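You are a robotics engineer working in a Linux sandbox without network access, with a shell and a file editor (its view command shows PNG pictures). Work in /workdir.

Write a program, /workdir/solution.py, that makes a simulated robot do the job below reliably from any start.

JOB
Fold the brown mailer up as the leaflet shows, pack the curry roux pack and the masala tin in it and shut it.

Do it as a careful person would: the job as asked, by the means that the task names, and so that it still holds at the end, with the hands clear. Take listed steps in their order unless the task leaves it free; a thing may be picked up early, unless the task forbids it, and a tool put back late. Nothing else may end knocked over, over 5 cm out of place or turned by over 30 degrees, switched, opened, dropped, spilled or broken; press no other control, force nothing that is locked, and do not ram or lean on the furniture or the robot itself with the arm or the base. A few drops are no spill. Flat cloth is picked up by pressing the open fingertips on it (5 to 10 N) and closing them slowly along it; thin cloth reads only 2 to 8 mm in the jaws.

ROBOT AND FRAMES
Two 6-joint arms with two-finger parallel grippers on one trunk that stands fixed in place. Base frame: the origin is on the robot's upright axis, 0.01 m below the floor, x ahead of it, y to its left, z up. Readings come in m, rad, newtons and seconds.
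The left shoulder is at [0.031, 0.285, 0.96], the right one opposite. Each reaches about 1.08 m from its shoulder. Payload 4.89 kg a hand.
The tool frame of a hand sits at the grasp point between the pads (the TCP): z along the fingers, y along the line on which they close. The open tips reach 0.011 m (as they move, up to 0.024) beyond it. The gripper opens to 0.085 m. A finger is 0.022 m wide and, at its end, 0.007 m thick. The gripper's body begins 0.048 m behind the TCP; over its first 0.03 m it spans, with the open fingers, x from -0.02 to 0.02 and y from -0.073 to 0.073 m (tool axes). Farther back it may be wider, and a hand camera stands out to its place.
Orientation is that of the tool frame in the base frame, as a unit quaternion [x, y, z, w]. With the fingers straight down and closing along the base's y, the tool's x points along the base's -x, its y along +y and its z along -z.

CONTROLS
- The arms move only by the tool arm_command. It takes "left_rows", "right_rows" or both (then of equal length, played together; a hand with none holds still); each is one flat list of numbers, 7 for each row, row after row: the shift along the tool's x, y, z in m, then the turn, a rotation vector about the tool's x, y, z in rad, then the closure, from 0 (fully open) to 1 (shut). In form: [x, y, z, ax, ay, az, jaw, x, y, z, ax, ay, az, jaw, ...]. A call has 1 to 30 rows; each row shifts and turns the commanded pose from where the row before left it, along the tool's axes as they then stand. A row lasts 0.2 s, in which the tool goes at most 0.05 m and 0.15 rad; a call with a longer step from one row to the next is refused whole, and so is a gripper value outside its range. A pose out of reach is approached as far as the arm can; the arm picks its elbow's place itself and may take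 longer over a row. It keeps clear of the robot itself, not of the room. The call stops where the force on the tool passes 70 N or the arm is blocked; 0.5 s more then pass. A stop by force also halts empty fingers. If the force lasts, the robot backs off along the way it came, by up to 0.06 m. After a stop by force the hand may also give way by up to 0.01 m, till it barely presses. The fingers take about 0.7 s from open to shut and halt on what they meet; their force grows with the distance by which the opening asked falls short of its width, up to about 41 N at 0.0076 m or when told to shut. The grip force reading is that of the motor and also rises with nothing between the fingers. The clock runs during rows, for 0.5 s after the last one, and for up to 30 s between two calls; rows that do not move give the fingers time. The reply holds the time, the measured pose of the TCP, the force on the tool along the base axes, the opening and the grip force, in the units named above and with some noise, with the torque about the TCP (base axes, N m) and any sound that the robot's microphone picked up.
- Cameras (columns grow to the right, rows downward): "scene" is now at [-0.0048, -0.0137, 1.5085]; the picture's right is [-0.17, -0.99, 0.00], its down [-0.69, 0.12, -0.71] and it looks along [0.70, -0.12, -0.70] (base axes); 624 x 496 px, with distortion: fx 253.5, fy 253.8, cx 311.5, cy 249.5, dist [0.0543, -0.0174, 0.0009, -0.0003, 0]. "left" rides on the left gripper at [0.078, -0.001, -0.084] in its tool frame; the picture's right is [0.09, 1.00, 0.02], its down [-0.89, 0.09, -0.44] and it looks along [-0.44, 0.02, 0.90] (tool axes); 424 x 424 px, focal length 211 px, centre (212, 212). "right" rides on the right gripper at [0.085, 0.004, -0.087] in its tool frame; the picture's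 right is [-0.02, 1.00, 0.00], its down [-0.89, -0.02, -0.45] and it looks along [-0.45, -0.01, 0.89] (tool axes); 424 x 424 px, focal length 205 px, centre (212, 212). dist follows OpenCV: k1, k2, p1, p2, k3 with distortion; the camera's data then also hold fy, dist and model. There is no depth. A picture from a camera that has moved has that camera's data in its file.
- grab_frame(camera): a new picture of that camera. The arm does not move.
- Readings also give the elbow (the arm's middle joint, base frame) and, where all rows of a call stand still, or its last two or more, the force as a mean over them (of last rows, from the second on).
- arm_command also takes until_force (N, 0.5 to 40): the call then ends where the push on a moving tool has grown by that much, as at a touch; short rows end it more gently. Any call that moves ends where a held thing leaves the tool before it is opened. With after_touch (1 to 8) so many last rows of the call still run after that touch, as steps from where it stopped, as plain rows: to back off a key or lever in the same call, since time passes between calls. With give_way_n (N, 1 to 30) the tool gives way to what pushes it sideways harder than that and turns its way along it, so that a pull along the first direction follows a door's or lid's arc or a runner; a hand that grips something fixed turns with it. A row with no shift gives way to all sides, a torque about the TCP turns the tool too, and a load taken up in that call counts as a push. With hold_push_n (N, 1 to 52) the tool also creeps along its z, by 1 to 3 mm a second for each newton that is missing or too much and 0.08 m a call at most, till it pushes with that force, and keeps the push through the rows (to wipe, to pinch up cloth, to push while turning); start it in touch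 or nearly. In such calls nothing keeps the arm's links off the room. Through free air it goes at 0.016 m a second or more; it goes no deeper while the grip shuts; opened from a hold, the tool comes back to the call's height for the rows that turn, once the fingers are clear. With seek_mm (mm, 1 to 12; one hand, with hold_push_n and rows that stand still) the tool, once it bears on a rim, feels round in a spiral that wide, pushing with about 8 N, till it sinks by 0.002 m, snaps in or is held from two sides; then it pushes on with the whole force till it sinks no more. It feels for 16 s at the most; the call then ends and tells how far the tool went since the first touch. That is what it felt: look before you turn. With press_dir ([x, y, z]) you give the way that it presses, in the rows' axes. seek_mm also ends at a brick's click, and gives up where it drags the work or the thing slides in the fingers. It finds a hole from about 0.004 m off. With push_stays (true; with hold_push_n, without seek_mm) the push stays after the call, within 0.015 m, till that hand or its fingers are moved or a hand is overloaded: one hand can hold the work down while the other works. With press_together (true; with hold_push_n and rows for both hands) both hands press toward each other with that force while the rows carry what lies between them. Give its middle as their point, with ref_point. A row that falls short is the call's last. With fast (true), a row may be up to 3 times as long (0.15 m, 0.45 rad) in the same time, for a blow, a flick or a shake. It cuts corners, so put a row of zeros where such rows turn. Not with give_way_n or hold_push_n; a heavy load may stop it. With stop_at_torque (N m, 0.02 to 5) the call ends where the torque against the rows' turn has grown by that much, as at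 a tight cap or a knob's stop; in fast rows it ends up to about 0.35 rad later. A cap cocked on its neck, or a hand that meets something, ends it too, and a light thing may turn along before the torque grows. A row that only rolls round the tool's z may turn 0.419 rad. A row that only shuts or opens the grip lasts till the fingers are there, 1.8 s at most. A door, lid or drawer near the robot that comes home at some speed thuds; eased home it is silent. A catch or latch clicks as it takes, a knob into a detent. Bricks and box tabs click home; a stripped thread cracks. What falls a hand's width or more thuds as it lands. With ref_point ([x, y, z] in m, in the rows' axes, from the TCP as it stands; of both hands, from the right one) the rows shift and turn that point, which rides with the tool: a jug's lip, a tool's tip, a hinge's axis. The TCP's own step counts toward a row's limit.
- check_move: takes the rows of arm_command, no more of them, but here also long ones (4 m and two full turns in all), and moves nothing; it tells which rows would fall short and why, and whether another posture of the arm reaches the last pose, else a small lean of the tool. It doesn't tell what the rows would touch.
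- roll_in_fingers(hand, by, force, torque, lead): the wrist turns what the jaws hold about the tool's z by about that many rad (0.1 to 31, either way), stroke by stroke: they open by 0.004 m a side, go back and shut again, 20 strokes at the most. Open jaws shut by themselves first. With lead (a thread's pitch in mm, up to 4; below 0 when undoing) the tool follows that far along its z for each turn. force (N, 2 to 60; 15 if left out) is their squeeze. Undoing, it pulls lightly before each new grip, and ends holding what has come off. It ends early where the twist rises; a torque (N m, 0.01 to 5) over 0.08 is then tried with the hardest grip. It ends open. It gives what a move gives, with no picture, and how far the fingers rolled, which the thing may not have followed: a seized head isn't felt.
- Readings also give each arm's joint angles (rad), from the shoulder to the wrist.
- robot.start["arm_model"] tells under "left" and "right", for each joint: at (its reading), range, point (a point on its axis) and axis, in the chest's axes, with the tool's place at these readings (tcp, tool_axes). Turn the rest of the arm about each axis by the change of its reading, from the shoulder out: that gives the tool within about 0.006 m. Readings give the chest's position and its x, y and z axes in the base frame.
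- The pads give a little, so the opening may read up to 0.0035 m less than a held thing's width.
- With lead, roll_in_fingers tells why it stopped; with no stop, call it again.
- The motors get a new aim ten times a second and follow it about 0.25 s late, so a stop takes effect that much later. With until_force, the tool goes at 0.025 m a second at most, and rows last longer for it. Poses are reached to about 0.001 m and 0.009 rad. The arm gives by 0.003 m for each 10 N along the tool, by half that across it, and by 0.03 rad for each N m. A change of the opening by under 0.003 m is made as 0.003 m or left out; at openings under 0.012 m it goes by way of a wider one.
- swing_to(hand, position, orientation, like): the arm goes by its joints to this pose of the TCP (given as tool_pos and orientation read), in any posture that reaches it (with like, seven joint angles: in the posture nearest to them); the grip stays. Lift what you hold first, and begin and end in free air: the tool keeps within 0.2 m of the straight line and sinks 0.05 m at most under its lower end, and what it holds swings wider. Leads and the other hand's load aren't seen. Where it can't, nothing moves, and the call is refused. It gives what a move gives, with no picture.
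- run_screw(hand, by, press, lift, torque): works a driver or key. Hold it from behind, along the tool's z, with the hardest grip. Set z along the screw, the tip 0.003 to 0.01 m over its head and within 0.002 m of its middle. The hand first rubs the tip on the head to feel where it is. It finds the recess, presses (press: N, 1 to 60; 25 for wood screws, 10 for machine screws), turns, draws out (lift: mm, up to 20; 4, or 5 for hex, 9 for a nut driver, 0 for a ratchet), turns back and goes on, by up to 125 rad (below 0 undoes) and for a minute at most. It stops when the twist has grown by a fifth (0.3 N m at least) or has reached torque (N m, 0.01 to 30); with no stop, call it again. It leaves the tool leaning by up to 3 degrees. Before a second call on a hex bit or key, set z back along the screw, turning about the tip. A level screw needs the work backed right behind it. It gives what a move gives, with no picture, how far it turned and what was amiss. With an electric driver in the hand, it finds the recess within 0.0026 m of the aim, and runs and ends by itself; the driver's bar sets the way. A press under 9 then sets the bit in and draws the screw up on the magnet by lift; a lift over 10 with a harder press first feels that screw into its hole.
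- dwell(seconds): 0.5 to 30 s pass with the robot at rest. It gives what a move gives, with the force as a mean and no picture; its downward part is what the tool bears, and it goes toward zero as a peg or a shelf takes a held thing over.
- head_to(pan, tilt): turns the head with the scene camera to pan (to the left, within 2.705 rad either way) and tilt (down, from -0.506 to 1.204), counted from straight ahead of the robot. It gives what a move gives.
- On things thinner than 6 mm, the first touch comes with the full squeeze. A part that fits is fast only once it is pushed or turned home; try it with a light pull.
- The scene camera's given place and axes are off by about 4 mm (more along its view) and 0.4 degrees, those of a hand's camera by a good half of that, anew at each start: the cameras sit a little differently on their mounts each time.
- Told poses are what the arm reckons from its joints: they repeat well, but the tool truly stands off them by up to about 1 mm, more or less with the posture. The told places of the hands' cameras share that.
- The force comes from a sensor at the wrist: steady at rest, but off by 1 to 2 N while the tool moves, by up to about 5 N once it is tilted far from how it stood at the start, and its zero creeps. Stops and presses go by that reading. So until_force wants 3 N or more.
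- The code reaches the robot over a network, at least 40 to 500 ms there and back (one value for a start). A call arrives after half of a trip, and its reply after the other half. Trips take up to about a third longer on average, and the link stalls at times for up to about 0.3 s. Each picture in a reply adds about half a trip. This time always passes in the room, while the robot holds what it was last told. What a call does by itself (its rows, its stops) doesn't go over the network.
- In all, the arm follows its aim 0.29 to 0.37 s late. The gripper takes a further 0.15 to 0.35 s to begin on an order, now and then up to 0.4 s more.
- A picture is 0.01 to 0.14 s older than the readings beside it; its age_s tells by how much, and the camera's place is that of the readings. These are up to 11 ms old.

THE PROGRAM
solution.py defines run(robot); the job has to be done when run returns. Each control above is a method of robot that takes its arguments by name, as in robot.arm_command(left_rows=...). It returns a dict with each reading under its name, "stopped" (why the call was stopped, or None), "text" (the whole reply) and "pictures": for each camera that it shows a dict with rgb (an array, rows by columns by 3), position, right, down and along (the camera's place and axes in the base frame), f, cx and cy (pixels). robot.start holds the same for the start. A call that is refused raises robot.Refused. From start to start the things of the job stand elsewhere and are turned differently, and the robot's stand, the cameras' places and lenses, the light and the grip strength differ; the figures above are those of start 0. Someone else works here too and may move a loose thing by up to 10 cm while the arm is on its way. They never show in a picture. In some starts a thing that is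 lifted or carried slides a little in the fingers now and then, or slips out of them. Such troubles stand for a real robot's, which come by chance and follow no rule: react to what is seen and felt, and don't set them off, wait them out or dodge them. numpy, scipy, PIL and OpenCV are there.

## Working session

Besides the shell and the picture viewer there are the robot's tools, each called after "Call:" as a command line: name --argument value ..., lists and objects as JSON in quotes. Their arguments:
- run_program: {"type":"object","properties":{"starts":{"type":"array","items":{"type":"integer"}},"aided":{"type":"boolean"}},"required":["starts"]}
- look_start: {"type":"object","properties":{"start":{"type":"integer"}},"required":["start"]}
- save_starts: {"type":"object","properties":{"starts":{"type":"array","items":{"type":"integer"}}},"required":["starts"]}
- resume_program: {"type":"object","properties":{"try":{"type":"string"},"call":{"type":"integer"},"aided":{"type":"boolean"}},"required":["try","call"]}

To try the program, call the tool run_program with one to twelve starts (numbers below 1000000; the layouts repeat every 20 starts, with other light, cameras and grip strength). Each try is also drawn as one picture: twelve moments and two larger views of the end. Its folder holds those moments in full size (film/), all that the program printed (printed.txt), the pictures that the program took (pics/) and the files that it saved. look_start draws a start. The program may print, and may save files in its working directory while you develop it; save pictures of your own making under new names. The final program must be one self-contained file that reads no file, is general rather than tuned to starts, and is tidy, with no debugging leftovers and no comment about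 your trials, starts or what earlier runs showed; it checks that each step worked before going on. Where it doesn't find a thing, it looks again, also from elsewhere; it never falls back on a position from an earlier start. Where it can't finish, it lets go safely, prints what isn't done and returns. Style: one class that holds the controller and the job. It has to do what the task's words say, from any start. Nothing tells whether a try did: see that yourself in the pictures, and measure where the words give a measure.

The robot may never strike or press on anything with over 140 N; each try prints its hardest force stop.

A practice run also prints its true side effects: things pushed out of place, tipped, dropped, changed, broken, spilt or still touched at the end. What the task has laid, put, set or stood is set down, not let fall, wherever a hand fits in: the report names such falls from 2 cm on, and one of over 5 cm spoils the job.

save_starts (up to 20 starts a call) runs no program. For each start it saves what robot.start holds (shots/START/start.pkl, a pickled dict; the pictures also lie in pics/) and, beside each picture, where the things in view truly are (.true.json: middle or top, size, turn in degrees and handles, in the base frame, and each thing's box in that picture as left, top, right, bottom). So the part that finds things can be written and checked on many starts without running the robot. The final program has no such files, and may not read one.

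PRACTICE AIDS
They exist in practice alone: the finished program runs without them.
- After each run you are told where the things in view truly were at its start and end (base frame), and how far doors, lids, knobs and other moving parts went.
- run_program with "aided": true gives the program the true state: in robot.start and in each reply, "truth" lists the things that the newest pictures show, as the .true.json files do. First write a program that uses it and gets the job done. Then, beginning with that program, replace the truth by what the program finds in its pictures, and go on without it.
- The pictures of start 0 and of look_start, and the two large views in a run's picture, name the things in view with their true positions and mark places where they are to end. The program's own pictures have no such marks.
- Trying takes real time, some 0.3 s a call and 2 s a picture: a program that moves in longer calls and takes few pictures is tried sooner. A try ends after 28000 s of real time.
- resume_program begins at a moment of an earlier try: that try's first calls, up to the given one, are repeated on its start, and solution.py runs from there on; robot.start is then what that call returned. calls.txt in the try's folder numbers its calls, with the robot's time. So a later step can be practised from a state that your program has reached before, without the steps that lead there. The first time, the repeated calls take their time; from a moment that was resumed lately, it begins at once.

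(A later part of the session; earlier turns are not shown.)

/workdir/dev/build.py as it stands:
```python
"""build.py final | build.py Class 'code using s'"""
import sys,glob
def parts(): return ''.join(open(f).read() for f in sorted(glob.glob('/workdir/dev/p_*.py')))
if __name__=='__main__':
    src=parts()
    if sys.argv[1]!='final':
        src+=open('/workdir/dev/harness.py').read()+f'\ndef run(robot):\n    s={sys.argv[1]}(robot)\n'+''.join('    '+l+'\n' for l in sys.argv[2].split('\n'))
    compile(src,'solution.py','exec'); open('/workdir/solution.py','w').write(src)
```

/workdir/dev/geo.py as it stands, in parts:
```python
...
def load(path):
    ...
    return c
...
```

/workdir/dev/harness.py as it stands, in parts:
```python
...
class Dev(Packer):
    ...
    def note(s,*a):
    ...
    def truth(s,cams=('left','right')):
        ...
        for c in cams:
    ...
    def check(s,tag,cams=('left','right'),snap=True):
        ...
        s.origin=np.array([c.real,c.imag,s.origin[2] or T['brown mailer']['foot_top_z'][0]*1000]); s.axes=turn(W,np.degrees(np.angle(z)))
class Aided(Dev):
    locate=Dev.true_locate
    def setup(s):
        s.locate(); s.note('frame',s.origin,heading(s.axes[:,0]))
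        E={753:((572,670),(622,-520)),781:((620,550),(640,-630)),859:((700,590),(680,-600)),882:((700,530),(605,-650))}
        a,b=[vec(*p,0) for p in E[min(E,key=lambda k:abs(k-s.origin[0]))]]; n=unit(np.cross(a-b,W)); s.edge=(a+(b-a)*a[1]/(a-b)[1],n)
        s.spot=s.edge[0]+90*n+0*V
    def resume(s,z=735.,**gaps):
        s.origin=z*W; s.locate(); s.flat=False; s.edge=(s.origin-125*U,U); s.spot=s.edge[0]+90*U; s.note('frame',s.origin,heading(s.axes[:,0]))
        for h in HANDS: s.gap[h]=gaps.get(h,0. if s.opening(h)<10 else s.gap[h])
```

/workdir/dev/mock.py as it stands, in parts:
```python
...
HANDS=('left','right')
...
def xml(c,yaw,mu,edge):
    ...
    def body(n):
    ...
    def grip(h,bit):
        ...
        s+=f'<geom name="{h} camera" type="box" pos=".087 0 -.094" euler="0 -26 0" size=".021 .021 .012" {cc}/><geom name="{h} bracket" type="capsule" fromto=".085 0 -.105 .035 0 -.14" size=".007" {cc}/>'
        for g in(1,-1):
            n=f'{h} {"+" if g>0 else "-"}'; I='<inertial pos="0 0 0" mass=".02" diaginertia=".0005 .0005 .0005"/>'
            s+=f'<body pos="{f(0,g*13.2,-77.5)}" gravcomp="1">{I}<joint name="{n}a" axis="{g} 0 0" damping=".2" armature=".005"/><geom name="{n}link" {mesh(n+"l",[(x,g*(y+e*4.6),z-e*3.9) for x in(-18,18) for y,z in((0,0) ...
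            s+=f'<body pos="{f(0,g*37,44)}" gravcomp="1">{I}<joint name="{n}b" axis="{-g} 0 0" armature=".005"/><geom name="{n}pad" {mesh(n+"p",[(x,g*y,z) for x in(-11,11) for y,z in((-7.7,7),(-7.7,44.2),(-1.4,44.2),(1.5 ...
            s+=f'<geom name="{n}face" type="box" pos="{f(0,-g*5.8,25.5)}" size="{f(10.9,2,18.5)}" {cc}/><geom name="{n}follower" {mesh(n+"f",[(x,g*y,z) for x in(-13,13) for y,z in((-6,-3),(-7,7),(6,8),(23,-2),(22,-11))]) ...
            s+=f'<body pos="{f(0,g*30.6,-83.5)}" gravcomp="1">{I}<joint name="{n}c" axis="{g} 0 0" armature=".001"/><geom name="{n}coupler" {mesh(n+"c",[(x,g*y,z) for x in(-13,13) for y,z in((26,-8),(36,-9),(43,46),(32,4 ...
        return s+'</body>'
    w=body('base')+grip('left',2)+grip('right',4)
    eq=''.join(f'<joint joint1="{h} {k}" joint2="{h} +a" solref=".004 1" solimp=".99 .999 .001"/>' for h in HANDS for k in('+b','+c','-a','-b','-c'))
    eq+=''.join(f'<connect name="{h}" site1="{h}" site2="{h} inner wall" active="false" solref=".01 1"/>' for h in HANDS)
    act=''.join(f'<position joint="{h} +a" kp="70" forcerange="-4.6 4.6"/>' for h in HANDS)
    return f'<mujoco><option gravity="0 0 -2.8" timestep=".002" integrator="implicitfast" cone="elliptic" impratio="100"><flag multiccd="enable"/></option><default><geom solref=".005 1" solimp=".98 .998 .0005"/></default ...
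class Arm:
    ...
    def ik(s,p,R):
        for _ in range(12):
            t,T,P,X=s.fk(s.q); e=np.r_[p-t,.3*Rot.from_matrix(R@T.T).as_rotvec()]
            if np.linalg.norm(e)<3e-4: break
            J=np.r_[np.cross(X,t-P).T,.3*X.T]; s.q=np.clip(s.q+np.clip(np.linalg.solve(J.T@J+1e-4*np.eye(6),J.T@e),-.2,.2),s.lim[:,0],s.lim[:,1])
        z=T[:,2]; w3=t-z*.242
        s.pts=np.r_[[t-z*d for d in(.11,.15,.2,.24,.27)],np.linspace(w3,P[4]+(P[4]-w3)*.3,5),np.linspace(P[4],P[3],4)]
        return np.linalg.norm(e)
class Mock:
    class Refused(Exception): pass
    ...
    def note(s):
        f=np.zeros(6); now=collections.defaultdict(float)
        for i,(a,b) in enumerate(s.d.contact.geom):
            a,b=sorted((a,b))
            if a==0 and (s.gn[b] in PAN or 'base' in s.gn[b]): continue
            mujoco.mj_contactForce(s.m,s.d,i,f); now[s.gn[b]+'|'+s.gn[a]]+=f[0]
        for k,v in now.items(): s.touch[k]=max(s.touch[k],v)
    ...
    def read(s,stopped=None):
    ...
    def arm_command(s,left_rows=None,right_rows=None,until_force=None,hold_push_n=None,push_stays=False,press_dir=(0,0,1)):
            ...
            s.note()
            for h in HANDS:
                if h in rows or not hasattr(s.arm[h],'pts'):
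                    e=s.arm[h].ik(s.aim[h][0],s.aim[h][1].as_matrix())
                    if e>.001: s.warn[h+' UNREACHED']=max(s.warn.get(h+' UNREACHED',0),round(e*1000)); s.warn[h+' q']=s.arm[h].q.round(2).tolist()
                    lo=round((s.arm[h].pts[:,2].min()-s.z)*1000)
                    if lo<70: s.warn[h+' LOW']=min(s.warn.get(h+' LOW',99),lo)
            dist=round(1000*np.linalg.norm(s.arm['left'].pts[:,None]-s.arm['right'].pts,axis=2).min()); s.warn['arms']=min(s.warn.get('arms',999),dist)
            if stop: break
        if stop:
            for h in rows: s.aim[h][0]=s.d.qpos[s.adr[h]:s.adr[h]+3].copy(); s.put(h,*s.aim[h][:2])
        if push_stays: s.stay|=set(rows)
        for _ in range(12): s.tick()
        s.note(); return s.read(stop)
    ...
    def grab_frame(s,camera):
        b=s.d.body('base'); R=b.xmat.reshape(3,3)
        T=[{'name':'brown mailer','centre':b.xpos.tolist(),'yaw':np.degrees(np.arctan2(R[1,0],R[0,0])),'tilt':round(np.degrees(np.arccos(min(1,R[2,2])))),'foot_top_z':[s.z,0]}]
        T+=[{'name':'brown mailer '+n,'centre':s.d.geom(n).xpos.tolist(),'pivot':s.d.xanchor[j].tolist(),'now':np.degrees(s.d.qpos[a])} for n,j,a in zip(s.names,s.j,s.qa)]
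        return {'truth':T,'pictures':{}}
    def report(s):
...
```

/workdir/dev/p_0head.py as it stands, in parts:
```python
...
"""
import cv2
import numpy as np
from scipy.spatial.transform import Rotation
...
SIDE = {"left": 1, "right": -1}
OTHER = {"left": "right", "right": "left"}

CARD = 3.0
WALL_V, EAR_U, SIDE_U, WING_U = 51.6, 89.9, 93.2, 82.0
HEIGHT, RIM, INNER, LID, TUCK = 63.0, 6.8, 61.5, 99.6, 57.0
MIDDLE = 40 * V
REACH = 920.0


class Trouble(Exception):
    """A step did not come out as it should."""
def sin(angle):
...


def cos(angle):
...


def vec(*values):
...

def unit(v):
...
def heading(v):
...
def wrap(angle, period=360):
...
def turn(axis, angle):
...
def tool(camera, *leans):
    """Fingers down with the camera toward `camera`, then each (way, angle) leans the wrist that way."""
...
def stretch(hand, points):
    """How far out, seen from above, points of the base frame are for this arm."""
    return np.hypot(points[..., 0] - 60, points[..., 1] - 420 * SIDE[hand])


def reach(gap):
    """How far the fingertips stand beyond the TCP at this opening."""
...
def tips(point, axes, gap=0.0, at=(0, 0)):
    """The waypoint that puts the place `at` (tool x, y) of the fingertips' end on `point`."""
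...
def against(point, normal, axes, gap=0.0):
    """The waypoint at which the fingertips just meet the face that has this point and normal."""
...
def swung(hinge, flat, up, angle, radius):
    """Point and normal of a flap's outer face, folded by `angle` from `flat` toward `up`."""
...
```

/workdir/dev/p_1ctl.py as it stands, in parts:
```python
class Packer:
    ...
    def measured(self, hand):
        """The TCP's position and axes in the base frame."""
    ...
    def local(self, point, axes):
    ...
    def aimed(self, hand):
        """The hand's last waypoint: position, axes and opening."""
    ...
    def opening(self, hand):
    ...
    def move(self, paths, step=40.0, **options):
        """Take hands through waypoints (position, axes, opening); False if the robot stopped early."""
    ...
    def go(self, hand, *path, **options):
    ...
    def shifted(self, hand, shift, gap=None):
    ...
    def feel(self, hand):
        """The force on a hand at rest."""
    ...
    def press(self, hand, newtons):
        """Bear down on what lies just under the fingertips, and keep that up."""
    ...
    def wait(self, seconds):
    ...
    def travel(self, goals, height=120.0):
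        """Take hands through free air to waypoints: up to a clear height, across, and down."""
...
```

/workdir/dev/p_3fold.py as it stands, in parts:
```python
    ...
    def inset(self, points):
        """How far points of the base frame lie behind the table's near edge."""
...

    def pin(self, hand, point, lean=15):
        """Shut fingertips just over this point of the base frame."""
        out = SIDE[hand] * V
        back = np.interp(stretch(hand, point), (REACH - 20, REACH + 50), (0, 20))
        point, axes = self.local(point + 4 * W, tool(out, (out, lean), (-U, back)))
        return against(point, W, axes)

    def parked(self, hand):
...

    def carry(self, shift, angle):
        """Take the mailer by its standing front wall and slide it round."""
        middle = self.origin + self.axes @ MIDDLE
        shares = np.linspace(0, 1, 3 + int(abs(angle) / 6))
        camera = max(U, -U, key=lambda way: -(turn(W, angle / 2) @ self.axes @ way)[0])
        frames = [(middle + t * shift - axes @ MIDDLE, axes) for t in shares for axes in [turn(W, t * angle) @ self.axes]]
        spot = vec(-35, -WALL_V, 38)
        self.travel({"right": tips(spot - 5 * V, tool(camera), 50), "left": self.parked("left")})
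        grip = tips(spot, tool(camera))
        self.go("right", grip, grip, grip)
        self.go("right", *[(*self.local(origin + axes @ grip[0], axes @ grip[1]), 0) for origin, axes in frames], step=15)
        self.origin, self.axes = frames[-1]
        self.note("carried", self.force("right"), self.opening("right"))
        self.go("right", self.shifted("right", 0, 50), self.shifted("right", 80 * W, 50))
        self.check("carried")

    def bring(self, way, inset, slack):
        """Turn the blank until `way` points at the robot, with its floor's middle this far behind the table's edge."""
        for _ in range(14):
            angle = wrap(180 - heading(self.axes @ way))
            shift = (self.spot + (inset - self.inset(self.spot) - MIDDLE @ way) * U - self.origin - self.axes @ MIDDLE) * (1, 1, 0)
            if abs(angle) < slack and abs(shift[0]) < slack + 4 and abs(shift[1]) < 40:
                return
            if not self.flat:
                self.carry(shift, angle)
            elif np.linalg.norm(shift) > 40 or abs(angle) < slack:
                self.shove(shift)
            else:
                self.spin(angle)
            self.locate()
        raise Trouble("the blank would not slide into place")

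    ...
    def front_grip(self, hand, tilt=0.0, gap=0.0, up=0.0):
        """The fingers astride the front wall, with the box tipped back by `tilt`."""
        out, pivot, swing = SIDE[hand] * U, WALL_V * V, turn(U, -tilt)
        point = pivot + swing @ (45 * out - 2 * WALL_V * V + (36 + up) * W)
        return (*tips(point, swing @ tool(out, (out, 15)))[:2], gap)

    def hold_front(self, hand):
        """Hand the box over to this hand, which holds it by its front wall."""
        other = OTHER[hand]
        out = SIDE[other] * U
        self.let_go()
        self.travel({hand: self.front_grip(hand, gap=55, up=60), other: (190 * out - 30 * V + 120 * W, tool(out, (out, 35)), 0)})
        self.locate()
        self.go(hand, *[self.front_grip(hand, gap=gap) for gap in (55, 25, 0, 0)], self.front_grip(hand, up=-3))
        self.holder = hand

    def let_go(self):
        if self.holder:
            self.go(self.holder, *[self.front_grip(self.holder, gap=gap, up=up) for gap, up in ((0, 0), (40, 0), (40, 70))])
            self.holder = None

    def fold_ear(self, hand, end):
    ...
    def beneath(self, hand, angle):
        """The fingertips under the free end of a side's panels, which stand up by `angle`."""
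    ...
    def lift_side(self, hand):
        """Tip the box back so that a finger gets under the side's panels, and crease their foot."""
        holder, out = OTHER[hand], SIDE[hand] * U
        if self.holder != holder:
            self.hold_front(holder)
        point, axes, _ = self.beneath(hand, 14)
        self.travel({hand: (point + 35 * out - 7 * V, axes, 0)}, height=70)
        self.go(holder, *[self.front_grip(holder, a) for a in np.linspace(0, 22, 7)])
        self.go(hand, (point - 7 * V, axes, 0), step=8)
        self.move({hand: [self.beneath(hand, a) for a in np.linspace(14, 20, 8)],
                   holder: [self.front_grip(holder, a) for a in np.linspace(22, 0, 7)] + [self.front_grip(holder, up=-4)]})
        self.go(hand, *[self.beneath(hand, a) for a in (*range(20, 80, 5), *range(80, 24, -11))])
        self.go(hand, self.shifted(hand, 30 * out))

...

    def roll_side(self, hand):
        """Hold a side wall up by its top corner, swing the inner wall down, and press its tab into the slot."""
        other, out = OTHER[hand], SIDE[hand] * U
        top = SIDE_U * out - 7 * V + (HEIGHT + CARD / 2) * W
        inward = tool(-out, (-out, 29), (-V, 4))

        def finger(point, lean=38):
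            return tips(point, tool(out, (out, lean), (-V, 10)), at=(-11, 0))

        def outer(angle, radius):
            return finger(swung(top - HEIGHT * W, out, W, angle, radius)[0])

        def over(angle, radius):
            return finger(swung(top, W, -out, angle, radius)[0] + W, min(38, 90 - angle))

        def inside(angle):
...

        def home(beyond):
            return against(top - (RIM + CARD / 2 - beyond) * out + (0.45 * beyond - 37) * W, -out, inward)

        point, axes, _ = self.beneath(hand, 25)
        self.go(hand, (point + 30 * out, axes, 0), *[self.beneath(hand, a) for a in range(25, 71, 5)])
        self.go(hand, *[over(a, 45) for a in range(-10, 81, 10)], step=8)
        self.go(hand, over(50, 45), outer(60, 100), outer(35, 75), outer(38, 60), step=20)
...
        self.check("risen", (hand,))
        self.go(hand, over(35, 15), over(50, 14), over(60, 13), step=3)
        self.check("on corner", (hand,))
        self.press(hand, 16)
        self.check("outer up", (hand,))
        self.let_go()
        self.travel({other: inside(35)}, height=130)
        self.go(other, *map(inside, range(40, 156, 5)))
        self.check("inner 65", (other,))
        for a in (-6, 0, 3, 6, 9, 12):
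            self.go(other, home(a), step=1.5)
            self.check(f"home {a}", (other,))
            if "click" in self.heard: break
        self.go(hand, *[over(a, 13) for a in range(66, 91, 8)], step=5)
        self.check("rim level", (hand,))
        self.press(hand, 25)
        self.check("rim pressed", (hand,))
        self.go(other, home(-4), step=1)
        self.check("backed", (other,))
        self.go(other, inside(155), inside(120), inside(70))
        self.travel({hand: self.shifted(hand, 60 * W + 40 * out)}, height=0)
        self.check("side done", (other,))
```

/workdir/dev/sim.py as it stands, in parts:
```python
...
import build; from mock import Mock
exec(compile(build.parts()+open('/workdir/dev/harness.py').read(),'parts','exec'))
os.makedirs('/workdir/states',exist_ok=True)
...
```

```bash
cd /workdir
python3 - <<'EOF'
m=open('dev/mock.py').read()
m=m.replace("        return np.linalg.norm(e)\n","        s.links=np.r_[np.linspace(w3,P[4],8),np.linspace(P[4],P[3],8),np.linspace(P[3],P[2],12)]\n        return np.linalg.norm(e)\n")
m=m.replace("            if stop: break\n","""            b=s.d.body('tuck flap'); E=np.array([(u,v,0) for u,v in[(a,271) for a in range(-60,61,20)]+[(73,265),(-73,265),(79,252),(-79,252),(79,225),(-79,225)]])/1000@b.xmat.reshape(3,3).T+b.xpos
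            g=round(1000*min(np.linalg.norm(s.arm[h].links[:,None]-E,axis=2).min() for h in HANDS)-36)
            if g<25: s.warn['lidgap']=min(s.warn.get('lidgap',99),g)
            if stop: break
""")
m=m.replace("    w=body('base')+grip('left',2)+grip('right',4)\n","""    w=body('base')+grip('left',2)+grip('right',4)
    w+=f'<body name="curry roux pack" pos=".98 .39 {c[2]+.009}" euler="0 0 70"><freejoint/><geom name="pack" type="box" size=".06 .028 .009" mass=".2" friction=".35" rgba=".8 .1 .1 1"/></body><body name="masala tin" pos=".92 -.35 {c[2]+.009}"><freejoint/><geom name="tin" type="cylinder" size=".028 .009" mass=".1" friction=".35" rgba=".1 .6 .1 1"/></body>'
""")
m=m.replace("        return {'truth':T,","        T+=[{'name':n,'centre':s.d.body(n).xpos.tolist(),'size':z,'yaw':np.degrees(np.arctan2(s.d.body(n).xmat[3],s.d.body(n).xmat[0]))} for n,z in(('curry roux pack',(.12,.056,.018)),('masala tin',(.056,.056,.018)))]\n        return {'truth':T,")
m=m.replace("or 'base' in s.gn[b])","or 'base' in s.gn[b] or s.gn[b] in('pack','tin'))")
open('dev/mock.py','w').write(m)
s=open('dev/p_3fold.py').read()
i=s.index('    def roll_side')
s=s[:i]+'''    def roll_side(self, hand):
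        """Hold a side wall up by its top corner, swing the inner wall down, and press its tab into the slot."""
        other, out = OTHER[hand], self.out(hand)
        top = SIDE_U * out + 3 * V + (HEIGHT + CARD / 2) * W
        inward = tool(-out, (-out, 29), (-V, 13))

        def finger(point, lean=38):
            return tips(point, tool(out, (out, lean), (-V, 13)), at=(-11, 0))

        def outer(angle, radius):
            return finger(swung(top - HEIGHT * W, out, W, angle, radius)[0])

        def over(angle, radius):
            return finger(swung(top, W, -out, angle, radius)[0] + 1.5 * W, min(38, 90 - angle))

        def inside(angle):
            return against(*swung(top - RIM * out * sin(min(angle, 90)), W, -out, angle, 51), inward)

        def home(beyond, depth):
            return against(top - (RIM + CARD / 2 - beyond) * out - depth * W, -out, inward)

        point, axes, _ = self.beneath(hand, 25)
        self.go(hand, (point + 30 * out, axes, 0), *[self.beneath(hand, a) for a in range(25, 71, 5)])
        self.go(hand, *[over(a, 45) for a in range(-10, 81, 10)], step=10)
        self.go(hand, over(50, 45), outer(60, 100), outer(35, 75), outer(38, 60), step=20)
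        self.go(hand, *[outer(a, 57) for a in range(42, 88, 9)], outer(87, 72), step=6)
        self.go(hand, over(35, 15), over(50, 14), over(60, 13), step=3)
        self.press(hand, 18)
        self.check("outer up", (hand,))
        self.let_go()
        self.travel({other: inside(35)}, height=130)
        self.go(other, *map(inside, range(40, 156, 5)))
        self.go(other, home(-6, 39), home(4, 34), home(9, 34), step=2)
        self.check("home", (other,))
        self.move({hand: [over(a, 13) for a in (68, 76, 84)], other: [home(9, depth) for depth in (36, 39, 42)]}, step=2)
        self.check("rim level", (hand,))
        self.press(hand, 28)
        self.check("rim pressed", (hand,))
        self.go(other, home(-4, 42), home(-25, 30), home(-35, -40), step=15)
        self.travel({hand: self.shifted(hand, 60 * W + 40 * out)}, height=0)
        self.check("side done", (other,))
'''
s=s.replace("SIDE[hand] * U","self.out(hand)").replace("SIDE[other] * U","self.out(other)")
s=s.replace('''    def pin(self''','''    def out(self, hand):
        """The way along the mailer's length toward this hand's side."""
        return U * SIDE[hand] * np.sign(self.axes[1, 0])

    def pin(self''')
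open('dev/p_3fold.py','w').write(s)
EOF
python3 dev/sim.py - d 'r.preset({"front wall":151,"back wall":151}); r.preset({f"{a} {b} ear":163 for a in("left","right") for b in("front","back")}); s.locate()
for h in ("right","left"): s.lift_side(h); s.square_back(h); s.check("sq"); s.roll_side(h)' | grep -v astray
```

```text
[24.9] sq: F=90 B=90 lfe=97 rfe=97 lbe=97 rbe=97 LO=38 LT=2 LI=2 | [0.6 0.3 1.5] yaw 0 tilt 0 Fl [ 1.7  0.6 11.6] Fr [0. 0. 0.] gaps 3.0 0.0
        l+face|Fwall:41 l-face|Fwall:41 lBear|base:1 r+pad|linner:4 r-coupler|tuck flap:1 r-pad|linner:3 r-pad|lid:1 rBear|base:1 {'arms': 237}
[41.0] outer up: LO=90 LT=60 LI=4 | [0.5 0.  1.5] yaw 0 tilt 0 Fl [ 1.3  0.  11.1] Fr [-2.   2.5 18.7] gaps 3.0 0.0
        l+face|Fwall:41 l-face|Fwall:41 louter|lBear:2 louter|lFear:4 r+pad|linner:1 r+pad|louter:2 r-pad|linner:9 r-pad|lwall top:9 {'arms': 170}
[52.7] home: B=89 lfe=90 lbe=90 LT=71 LI=110 | [-2.1 -1.1  1.5] yaw 0 tilt 0 Fl [19.1  0.9 -7.7] Fr [-17.   -1.3  13.2] gaps 0.0 0.0
        l+coupler|Fwall:3 l+face|Fwall:40 l+pad|linner:13 l+pad|linner tab:13 l-face|Fwall:40 l-pad|linner:10 linner tab|base:9 linner tab|lBear:1 linner tab|lFear:1 linner|lBear:4 linner|lFear:5 louter|lBear:4 louter|lFear:4 lwall top|lBear:14 lwall top|lFear:12 r-pad|linner:9 r-pad|lwall top:20 {'arms': 143, 'lidgap': 9}
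    t 54.3 TEXT ['click']
[54.3] rim level: LT=90 LI=91 | [-2.2 -1.1  1.5] yaw 0 tilt 0 Fl [19.8  0.7  9.2] Fr [-13.9   2.   16.6] gaps 0.0 0.0
        l+pad|linner:11 l-pad|linner:9 linner tab|lBear:1 linner tab|lFear:1 linner tab|table:10 linner|lBear:5 linner|lFear:6 louter|lBear:5 louter|lFear:4 r-pad|lwall top:20 {'arms': 101, 'lidgap': 2, 'left CLICK': 1}
[56.4] rim pressed:  | [-2.2 -1.1  1.5] yaw 0 tilt 0 Fl [19.9  0.7  9. ] Fr [-13.2   1.5  28.1] gaps 0.0 0.0
        l+pad|linner:11 l-pad|linner:9 linner tab|table:11 linner|lBear:3 linner|lFear:4 louter|lBear:3 louter|lFear:3 r-pad|lwall top:29 {'arms': 99, 'lidgap': 2}
[60.7] side done: LT=88 LI=92 | [ 2.  -1.8  1.5] yaw 0 tilt 0 Fl [0. 0. 0.] Fr [0. 0. 0.] gaps 0.0 0.0
        l+coupler|Fwall:8 linner|lBear:1 linner|lFear:1 louter|lBear:4 louter|lFear:6 r-pad|lwall top:29 {'arms': 111, 'lidgap': 7}
[83.3] sq: B=91 RO=38 RT=2 RI=2 | [-0.8  0.2  1.5] yaw 0 tilt 0 Fl [0. 0. 0.] Fr [-2.3  0.7 11.6] gaps 0.0 3.0
        l+pad|lid:2 l+pad|rinner:2 l-pad|rinner:2 linner|Bwall:1 linner|lBear:1 linner|lFear:1 lwall top|Bwall:4 lwall top|Fwall:4 r+face|Fwall:41 r-face|Fwall:41 {'arms': 177}
[99.3] outer up: RO=87 RT=63 RI=4 | [-0.8  0.3  1.5] yaw 0 tilt 0 Fl [ 0.7 -0.5 17.4] Fr [-2.1  0.7 11.1] gaps 0.0 3.0
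        l+pad|rinner:9 l+pad|rwall top:10 l-pad|rinner:1 l-pad|router:2 linner|lBear:1 linner|lFear:1 r+face|Fwall:41 r-face|Fwall:40 router|rBear:2 router|rFear:2 {'arms': 170}
[110.9] home: rfe=90 rbe=90 RO=90 RT=72 RI=109 | [3.2 0.6 1.5] yaw 0 tilt 0 Fl [15.  -1.1 10.5] Fr [-16.4   0.8  -5.8] gaps 0.0 0.0
        l+pad|rinner:9 l+pad|rwall top:17 linner tab|table:10 linner|lBear:2 linner|lFear:1 louter|lBear:4 louter|lFear:3 r+coupler|lid:1 r+face|Fwall:40 r+pad|rinner:9 r-face|Fwall:40 r-pad|rinner:16 r-pad|rinner tab:9 rcamera|lwall top:11 rinner tab|base:10 rinner|rBear:5 rinner|rFear:3 router|rBear:5 router|rFear:4 rwall top|rBear:15 rwall top|rFear:13 {'arms': 143, 'lidgap': 9}
    t 112.3 TEXT ['click']
[112.3] rim level: RT=90 RI=90 | [3.2 0.6 1.5] yaw 0 tilt 0 Fl [14.2  0.5 16.8] Fr [-17.1   0.7  11.2] gaps 0.0 0.0
        l+pad|rwall top:19 linner|lBear:1 linner|lFear:1 r+pad|rinner:8 r-pad|rinner:9 rinner tab|rBear:1 rinner tab|table:12 rinner|rBear:5 rinner|rFear:3 router|rBear:3 router|rFear:5 {'arms': 101, 'lidgap': 2, 'right CLICK': 1}
[114.4] rim pressed:  | [3.2 0.6 1.5] yaw 0 tilt 0 Fl [13.8  0.1 28.1] Fr [-17.1   0.7  11. ] gaps 0.0 0.0
        l+pad|rwall top:29 linner|lBear:1 linner|lFear:1 r+pad|rinner:8 r-pad|rinner:9 rinner tab|table:13 rinner|rBear:4 rinner|rFear:2 router|rBear:3 router|rFear:4 {'arms': 100, 'lidgap': 2}
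[118.7] side done: F=89 RT=88 RI=92 | [-1.2  0.4  1.5] yaw 0 tilt 0 Fl [0. 0. 0.] Fr [0. 0. 0.] gaps 0.0 0.0
        l+pad|rwall top:31 linner|lBear:1 linner|lFear:1 r-coupler|Fwall:6 rinner|rBear:1 rinner|rFear:0 router|rBear:4 router|rFear:5 {'arms': 111, 'lidgap': 7}
```

```bash
cd /workdir && python3 - <<'EOF'
import json,glob,numpy as np
for i in range(20):
    T={}
    for f in glob.glob(f'shots/{i}/pics/*.true.json'):
        for t in json.load(open(f))['things']: T[t['name']]=t
    m=T['brown mailer']; o=[i,np.round(m['centre'][:2],2),m['yaw']]
    for n,s in(('curry roux pack',1),('masala tin',-1)):
        if n in T:
            c=np.array(T[n]['centre'])*1000; o+=['|',c[:2].astype(int),T[n]['yaw'] if s>0 else '', int(np.hypot(c[0]-60,c[1]-420*s))]
    print(*o,[k for k in T if 'mailer' not in k and k not in('curry roux pack','masala tin')])
EOF
```

```text
0 [0.71 0.02] -97.0 | [942 215] -31.0 905 | [ 789 -364]  731 []
1 [0.79 0.1 ] -114.0 | [1046  371] 179.0 987 | [ 856 -260]  811 []
2 [0.76 0.06] -122.0 | [999 502] -46.0 942 | [ 990 -172]  962 []
3 [ 0.83 -0.02] 121.0 | [902 219] -125.0 865 | [ 932 -354]  874 ['lid', 'onion jar']
4 [0.74 0.11] -76.0 | [916 383] 176.0 856 | [ 954 -196]  921 []
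5 [ 0.88 -0.16] 99.0 | [955 205] -45.0 920 | [ 912 -431]  852 []
6 [ 0.78 -0.07] 97.0 | [1016  334] -8.0 960 | [ 876 -341]  819 []
7 [0.75 0.08] -86.0 | [983 390] 91.0 923 | [ 907 -109]  902 []
8 [0.83 0.03] 61.0 | [794 403] 96.0 734 | [ 975 -150]  954 []
9 [0.71 0.02] -89.0 | [927 271] -180.0 879 | [ 865 -228]  827 []
10 [0.75 0.08] -139.0 | [1008  272] 23.0 960 | [ 765 -271]  720 []
11 [ 0.8  -0.04] 35.0 | [868 479] -93.0 810 | [1029 -268]  980 []
12 [ 0.75 -0.11] -112.0 | [937 183] -55.0 908 | [ 982 -372]  923 []
13 [ 0.81 -0.2 ] -162.0 | [852 130] 110.0 843 | [ 817 -578]  773 []
14 [ 0.84 -0.21] 147.0 | [969  60] -154.0 977 | [ 831 -569]  785 []
15 [ 0.79 -0.21] -125.0 | [905  76] 31.0 912 | [ 832 -446]  772 []
16 [ 0.76 -0.04] -72.0 | [959 316] 80.0 904 | [ 871 -299]  819 []
17 [0.86 0.06] 86.0 | [1030  409] 180.0 970 | [ 954 -317]  899 ['onion jar']
18 [0.71 0.09] -78.0 | [790 337] -33.0 734 | [ 879 -151]  862 []
19 [ 0.77 -0.05] 149.0 | [936 224] -42.0 897 | [ 744 -398]  684 []
```

```bash
cd /workdir && python3 - <<'EOF'
s=open('dev/p_3fold.py').read()
a=s.index('    def carry('); b=s.index('    def bring(')
s=s[:a]+'''    def drag(self, hand, pivot, shift, angle):
        """Slide the held mailer so that its point `pivot` moves by `shift`, turning it about that point."""
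        point, axes, gap = self.aimed(hand)
        start = self.origin + self.axes @ pivot
        frames = [(start + t * shift - turned @ pivot, turned)
                  for t in np.linspace(0, 1, 3 + int(abs(angle) / 6)) for turned in [turn(W, t * angle) @ self.axes]]
        self.go(hand, *[(*self.local(origin + turned @ point, turned @ axes), gap) for origin, turned in frames], step=15)
        self.origin, self.axes = frames[-1]

    def carry(self, shift, angle, pivot=MIDDLE):
        """Take the mailer by its standing front wall and slide it round."""
        axes = tool(max(U, -U, key=lambda way: -(turn(W, angle / 2) @ self.axes @ way)[0]))
        spot = vec(-25, -WALL_V, 38)
        self.travel({"right": tips(spot - 5 * V, axes, 50), "left": self.parked("left")})
        self.go("right", *[tips(spot, axes)] * 3)
        self.drag("right", pivot, shift, angle)
        self.go("right", self.shifted("right", 0, 50), self.shifted("right", 80 * W, 50))
        self.check("carried")

'''+s[b:]
s=s.replace('''        inward = tool(-out, (-out, 29), (-V, 13))
''','')
s=s.replace('''            return against(*swung(top - RIM * out * sin(min(angle, 90)), W, -out, angle, 51), inward)
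''','''            radius, lean = (np.interp(angle, (120, 155), values) for values in ((44, 50), (20, 29)))
            return against(*swung(top - RIM * out * sin(min(angle, 90)), W, -out, angle, radius), inward(lean))
''').replace("- depth * W, -out, inward)","- depth * W, -out, inward(29))")
s=s.replace('''        def inside(angle):''','''        def inward(lean):
            return tool(-out, (-out, lean), (-V, 10))

        def inside(angle):''')
s=s.replace("top = SIDE_U * out + 3 * V +","top = SIDE_U * out + 2 * V +")
s=s.replace('''        point, axes, _ = self.beneath(hand, 14)
''','''        self.drag(holder, 0 * V, 0 * V, wrap(heading(SHOULDER[holder] - self.origin) + 45 * SIDE[holder] - heading(self.axes @ V)))
        point, axes, _ = self.beneath(hand, 14)
''')
open('dev/p_3fold.py','w').write(s)
s=open('dev/p_0head.py').read()
s=s.replace('''OTHER = {''','''SHOULDER = {hand: 60 * U + 420 * SIDE[hand] * V for hand in HANDS}
OTHER = {''').replace("np.hypot(points[..., 0] - 60, points[..., 1] - 420 * SIDE[hand])","np.linalg.norm((points - SHOULDER[hand])[..., :2], axis=-1)")
open('dev/p_0head.py','w').write(s)
open('dev/p_4pack.py','w').write('''
    # --------------------------------------------------------------- packing

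    def face_robot(self):
        """Turn the box round, so that its open front is toward the robot."""
        self.locate()
        goal = max(660, 70 - self.inset(0 * U)) * U
        self.carry((goal - self.origin) * (1, 1, 0), -heading(self.axes @ V), 0 * V)
        self.locate()

    def draw_in(self, hand, thing):
        """Drag a thing nearer under a fingertip."""
        way = unit((SHOULDER[hand] - thing.top) * (1, 1, 0))
        far = stretch(hand, thing.top) - REACH
        point, axes = self.local(thing.top + 4 * W, tool(way, (way, 12 + far / 4)))
        self.travel({hand: against(point, W, axes)}, CLEAR)
        self.press(hand, 12)
        self.go(hand, self.shifted(hand, (far + 60) * way @ self.axes), step=10, hold_push_n=12, push_stays=True,
                press_dir=(-self.aim[hand][1][2]).tolist())
        self.travel({hand: self.shifted(hand, 100 * W)})

    def pick(self, hand, name):
        """Take a thing off the table by its sides, and return it."""
        for _ in range(6):
            thing = self.find(name, hand)
            if stretch(hand, thing.top) > REACH - 15:
                self.draw_in(hand, thing)
                continue
            easy = turn(W, -20 * SIDE[hand]) @ -U
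            point, axes = self.local(thing.top - BITE * W, tool(thing.along * np.sign(thing.along @ easy) if name == PACK else easy))
            self.travel({hand: tips(point, axes, 80)}, CLEAR)
            self.go(hand, *[tips(point, axes, thing.width + extra) for extra in (12, 6, 2, -2, -5, -5, -5)])
            self.note("gripped", thing.width, self.opening(hand), self.state.get(hand + "_finger_force"))
            self.go(hand, self.shifted(hand, 60 * W), step=12)
            self.note("weight", self.feel(hand), self.opening(hand))
            return thing
        raise Trouble(f"the {name} could not be picked up")

    def pack(self, hand, name):
        out = self.out(hand)
        thing = self.pick(hand, name)
        if name == PACK:
            point, axes = 26 * W - 3 * V, tool(out, (-V, 7))
        else:
            point, axes = 25 * W, tool(-V)
        self.travel({hand: tips(point - 65 * axes[:, 2], axes, self.gap[hand]), OTHER[hand]: self.parked(OTHER[hand])}, CLEAR)
        self.check("over box", (hand,))
        self.go(hand, tips(point, axes, self.gap[hand]), step=4, until_force=6)
        self.check("down", (hand,)); self.item(name, hand)
        self.go(hand, *[self.shifted(hand, 0, thing.width + extra) for extra in (0, 4, 8, 8, 8)])
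        self.check("let go", (hand,)); self.item(name, hand)
        self.go(hand, self.shifted(hand, -90 * axes[:, 2]), step=15)
        self.check("packed", (hand,)); self.item(name, hand)

    # -------------------------------------------------------------- shutting

    def fold_wing(self, hand):
        out = self.out(hand)

        def behind(angle):
            axes = tool(out, (out, 50), (V, np.interp(angle, (0, 150), (0, -20))))
            return against(*swung(LID_HINGE + WING_U * out + 62 * W, out, -V, angle, 41), axes)

        self.hold_front(OTHER[hand], 22)
        point, axes, _ = behind(-20)
        self.travel({hand: (point + 50 * out, axes, 0)})
        self.go(hand, *map(behind, np.linspace(-20, 170, 25)))
        self.wait(10)
        self.check("wing over", (hand,))
        self.go(hand, *map(behind, np.linspace(170, 70, 9)))
        self.go(hand, self.shifted(hand, 50 * out))

    def hold_rim(self, hand):
        """Bear down on a side wall's outer corner, clear of the lid."""
        out = self.out(hand)
        self.let_go()
        self.travel({hand: tips(89 * out + 70 * W, tool(out, (out, 18)), at=(-11, 0))})
        self.press(hand, 35)

    def on_tuck(self, lid, tuck, radius):
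        """Point and normal of the tuck flap's outer face at these angles of the two creases."""
        return swung(LID_HINGE + LID * (W * cos(lid) - V * sin(lid)), W, -V, lid + tuck, radius)

    def crease_tuck(self, hand):
        out = self.out(hand)

        def grip(angle, gap=0.0, radius=24):
            point, normal = self.on_tuck(0, angle, radius)
            return (*tips(point - CARD / 2 * normal, tool(out, (-V, angle)))[:2], gap)

        self.travel({hand: grip(0, 55)}, CLEAR + 20)
        self.go(hand, grip(0, 25), grip(0), grip(0))
        self.go(hand, *map(grip, range(0, 106, 7)))
        self.wait(6)
        self.check("tuck over", (hand,))
        self.go(hand, *map(grip, range(105, 55, -8)), grip(57, 30), grip(57, 30), grip(57, 30, 75))
        self.check("tuck rest", (hand,))

    def on_lid(self, hand, angle):
        """The fingertips on the lid's outer face."""
        out = self.out(hand)
        return against(*swung(LID_HINGE, W, -V, angle, 82), tool(out, (out, 10)))

    def crease_lid(self, hand):
        self.travel({hand: self.on_lid(hand, -10)}, CLEAR)
        self.go(hand, *[self.on_lid(hand, a) for a in range(-10, 86, 5)])
        self.wait(10)
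        self.check("lid over", (hand,))
        self.go(hand, *[self.on_lid(hand, a) for a in range(85, 29, -11)])
        self.check("lid rest", (hand,))

    def tuck_in(self, hand):
        out = self.out(hand)

        def finger(lid, tuck, radius=30):
            return against(*self.on_tuck(lid, tuck, radius), tool(out, (-V, 15)))

        self.travel({hand: finger(35, 50)}, 190)
        for lid, tuck in ((50, 58), (60, 72), (58, 90), (52, 102), (52, 113), (64, 113), (70, 106)):
            self.go(hand, finger(lid, tuck), step=4)
            self.check(f"tuck {lid} {tuck}", (hand,))
        self.go(hand, self.shifted(hand, -15 * V), step=4)
        self.check("tuck left", (hand,))
        self.travel({hand: self.on_lid(hand, 50)}, 160)
        self.go(hand, *[self.on_lid(hand, a) for a in range(50, 91, 4)])
        self.press(hand, 15)
        self.wait(10)
        self.check("pressed", (hand,))
        self.travel({hand: self.shifted(hand, 80 * W)})
        self.wait(3)
        self.check("shut", (hand,))
''')
s=open('dev/p_0head.py').read()
s=s.replace('''REACH = 920.0
''','''LID_HINGE = WALL_V * V + (HEIGHT + CARD / 2) * W
REACH, CLEAR, BITE = 920.0, 270.0, 9.0
PACK, TIN = "curry roux pack", "masala tin"

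Thing = namedtuple("Thing", "top along width")
''').replace("import cv2\n","from collections import namedtuple\n\nimport cv2\n")
open('dev/p_0head.py','w').write(s)
s=open('dev/p_3fold.py').read()
s=s.replace("swing @ (45 * out - 2","swing @ (self.across * out - 2").replace("def hold_front(self, hand):","def hold_front(self, hand, across=45):").replace('''        self.let_go()
        self.travel({hand: self.front_grip(hand, gap=55, up=60)''','''        self.let_go()
        self.across = across
        self.travel({hand: self.front_grip(hand, gap=55, up=60)''')
open('dev/p_3fold.py','w').write(s)
s=open('dev/p_1ctl.py').read()
s=s.replace("        self.holder = None\n","        self.holder, self.across = None, 45\n")
open('dev/p_1ctl.py','w').write(s)
s=open('dev/harness.py').read()
s=s.replace("class Aided(Dev):\n    locate=Dev.true_locate\n",'''    def item(s,name,hand):
        p,R=s.local(*s.measured(hand)); t=s.T.get(name)
        s.note('tips',p+R[:,2]*reach(s.opening(hand)),*([name,(1000*np.array(t['centre'])-s.origin)@s.axes,wrap(t['yaw']-heading(s.axes[:,0]),180),t.get('tilt')] if t else []))
    def true_find(s,name,hand):
        t=s.truth((hand,)).get(name) or s.truth(('scene',))[name]
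        return Thing(1000*(t['centre']+t['size'][2]/2*W),turn(W,t['yaw'])@U,1000*t['size'][1])
class Aided(Dev):
    locate=Dev.true_locate; find=Dev.true_find
''')
open('dev/harness.py','w').write(s)
EOF
python3 dev/sim.py '-c=(.725,0,.741)' d 'r.preset({"front wall":151,"back wall":151}); r.preset({f"{a} {b} ear":163 for a in("left","right") for b in("front","back")}); s.locate()
for h in ("right","left"): s.lift_side(h); s.square_back(h); s.check("sq"); s.roll_side(h)' | grep -v astray | cut -c1-130 | grep -v "^        " ; python3 dev/sim.py d e 's.az=160; s.face_robot(); s.pack("left",PACK); s.pack("right",TIN)' | grep -v astray
```

```text
[26.2] sq: F=90 B=90 lfe=97 rfe=97 lbe=97 rbe=97 LO=38 LT=2 LI=2 | [0.6 0.2 1.5] yaw 0 tilt 0 Fl [ 1.7  0.5 11.6] Fr [0. 0. 0.] ga
[42.2] outer up: LO=90 LT=60 LI=4 | [0.5 0.  1.5] yaw 0 tilt 0 Fl [ 1.3  0.  11.1] Fr [-2.2  2.4 18.9] gaps 3.0 0.0
[53.5] home: B=88 lfe=90 lbe=90 LT=71 LI=109 | [-3.  -0.6  1.5] yaw 0 tilt 0 Fl [16.5  0.3 -5. ] Fr [-12.2  -0.4  17.3] gaps 0.0 0
    t 55.2 TEXT ['click']
[55.2] rim level: LT=90 LI=90 | [-3.1 -0.6  1.5] yaw 0 tilt 0 Fl [17.1  0.2 11.5] Fr [-13.5   4.   16.7] gaps 0.0 0.0
[57.2] rim pressed:  | [-3.1 -0.6  1.5] yaw 0 tilt 0 Fl [17.2  0.2 11. ] Fr [-12.7   3.4  28.1] gaps 0.0 0.0
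[61.5] side done: LT=88 LI=92 | [ 1.  -1.8  1.5] yaw 0 tilt 0 Fl [0. 0. 0.] Fr [0. 0. 0.] gaps 0.0 0.0
[85.8] sq: B=91 RO=38 RT=2 RI=2 | [-0.7  0.2  1.5] yaw 0 tilt 0 Fl [0. 0. 0.] Fr [-2.2  0.7 11.5] gaps 0.0 3.0
[101.8] outer up: RO=87 RT=63 RI=4 | [-0.7  0.3  1.5] yaw 0 tilt 0 Fl [ 1.2 -0.6 19.1] Fr [-2.1  0.7 11.1] gaps 0.0 3.0
[113.1] home: B=89 rfe=90 rbe=90 RO=90 RT=72 RI=108 | [3.9 0.4 1.5] yaw 0 tilt 0 Fl [10.8 -0.6 14.3] Fr [-14.1   0.   -4.6] gaps 0
    t 114.6 TEXT ['click']
[114.6] rim level: RT=90 RI=91 | [4.  0.4 1.5] yaw 0 tilt 0 Fl [11.   1.8 17.5] Fr [-14.8  -0.   10. ] gaps 0.0 0.0
[116.6] rim pressed:  | [4.  0.4 1.5] yaw 0 tilt 0 Fl [10.6  1.3 28.1] Fr [-14.8  -0.    9.7] gaps 0.0 0.0
[120.9] side done: RT=88 RI=92 | [ 0.7 -0.1  1.5] yaw 0 tilt 0 Fl [0. 0. 0.] Fr [0. 0. 0.] gaps 0.0 0.0
[131.9] carried: F=90 B=88 lfe=90 rfe=90 lbe=90 rbe=90 LO=90 LT=88 LI=92 RO=90 RT=88 RI=92 | [ 0.1 -0.   1.5] yaw 0 tilt 0 Fl [0. 0. 0.] Fr [0. 0. 0.] gaps 0.0 50.0
        linner|lBear:1 linner|lFear:1 r+face|Fwall:41 r-face|Fwall:40 rinner|rBear:1 rinner|rFear:1 {'arms': 177}
    gripped 56.0 56.10396650067733 None
    weight [-0.  -0.  -0.6] 56.10396605311922
[158.8] over box:  | [-0.  -0.   1.5] yaw 0 tilt 0 Fl [ 0.   0.  -0.6] Fr [0. 0. 0.] gaps 56.1 0.5
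        linner|lBear:1 linner|lFear:1 pack|l+face:32 pack|l+pad:12 pack|l-face:32 pack|l-pad:13 rinner|rBear:1 rinner|rFear:1 {'arms': 290}
[162.2] down:  | [ 0.  -0.   1.5] yaw 0 tilt 0 Fl [0.  0.2 0.6] Fr [0. 0. 0.] gaps 56.1 0.0
        l-follower|Fwall:6 linner|lBear:1 linner|lFear:1 pack|l+face:32 pack|l-face:32 rinner|rBear:1 rinner|rFear:1 {'arms': 316}
    tips [-0.  -3.7 33. ] curry roux pack [-0.1 -3.7 33.4] 0.004458044568835362 None
[163.5] let go: F=89 | [0.  0.1 1.5] yaw 0 tilt 0 Fl [0. 0. 0.] Fr [0. 0. 0.] gaps 64.0 0.5
        l-follower|Fwall:1 linner|lBear:1 linner|lFear:1 pack|base:1 pack|l+face:1 pack|l-face:1 rinner|rBear:1 rinner|rFear:1 {'arms': 316}
    tips [-0.  -3.9 34.6] curry roux pack [-0.1 -3.1 12. ] 0.010728840465802136 None
[165.1] packed:  | [0.  0.1 1.5] yaw 0 tilt 0 Fl [0. 0. 0.] Fr [0. 0. 0.] gaps 64.0 0.0
        linner|lBear:1 linner|lFear:1 pack|base:1 rinner|rBear:1 rinner|rFear:1 {'arms': 316}
    tips [  0.  -15.  123.9] curry roux pack [-0.1 -3.1 12. ] 0.010728840340448187 None
    gripped 56.0 56.08274001503623 None
    weight [-0.  -0.  -0.3] 56.08273978567697
[178.3] over box:  | [0.  0.1 1.5] yaw 0 tilt 0 Fl [0. 0. 0.] Fr [ 0.  -0.  -0.3] gaps 0.0 56.1
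        linner|lBear:1 linner|lFear:1 pack|base:1 rinner|rBear:1 rinner|rFear:1 tin|r+face:32 tin|r-face:32 {'arms': 315}
[181.8] down:  | [0.  0.1 1.5] yaw 0 tilt 0 Fl [0. 0. 0.] Fr [ 0. -0.  0.] gaps 0.0 56.1
        linner|lBear:1 linner|lFear:1 pack|base:8 rinner|rBear:1 rinner|rFear:1 tin|pack:8 tin|r+face:32 tin|r-face:32 {'arms': 323}
    tips [ 0.   0.  29.6] masala tin [ 0.  0. 30.] 69.99994020007645 None
[183.0] let go:  | [0.  0.1 1.5] yaw 0 tilt 0 Fl [0. 0. 0.] Fr [0. 0. 0.] gaps 0.0 64.0
        linner|lBear:1 linner|lFear:1 pack|base:1 rinner|rBear:1 rinner|rFear:1 tin|r+face:1 tin|r-face:1 {'arms': 323}
    tips [ 0.   0.  31.4] masala tin [ 0.  0. 30.] 69.99995172701509 None
[184.7] packed:  | [0.  0.1 1.5] yaw 0 tilt 0 Fl [0. 0. 0.] Fr [0. 0. 0.] gaps 0.0 64.0
        linner|lBear:1 linner|lFear:1 pack|base:1 rinner|rBear:1 rinner|rFear:1 {'arms': 323}
    tips [ -0.   -0.  121.4] masala tin [ 0.  0. 30.] 69.99995299845594 None
```

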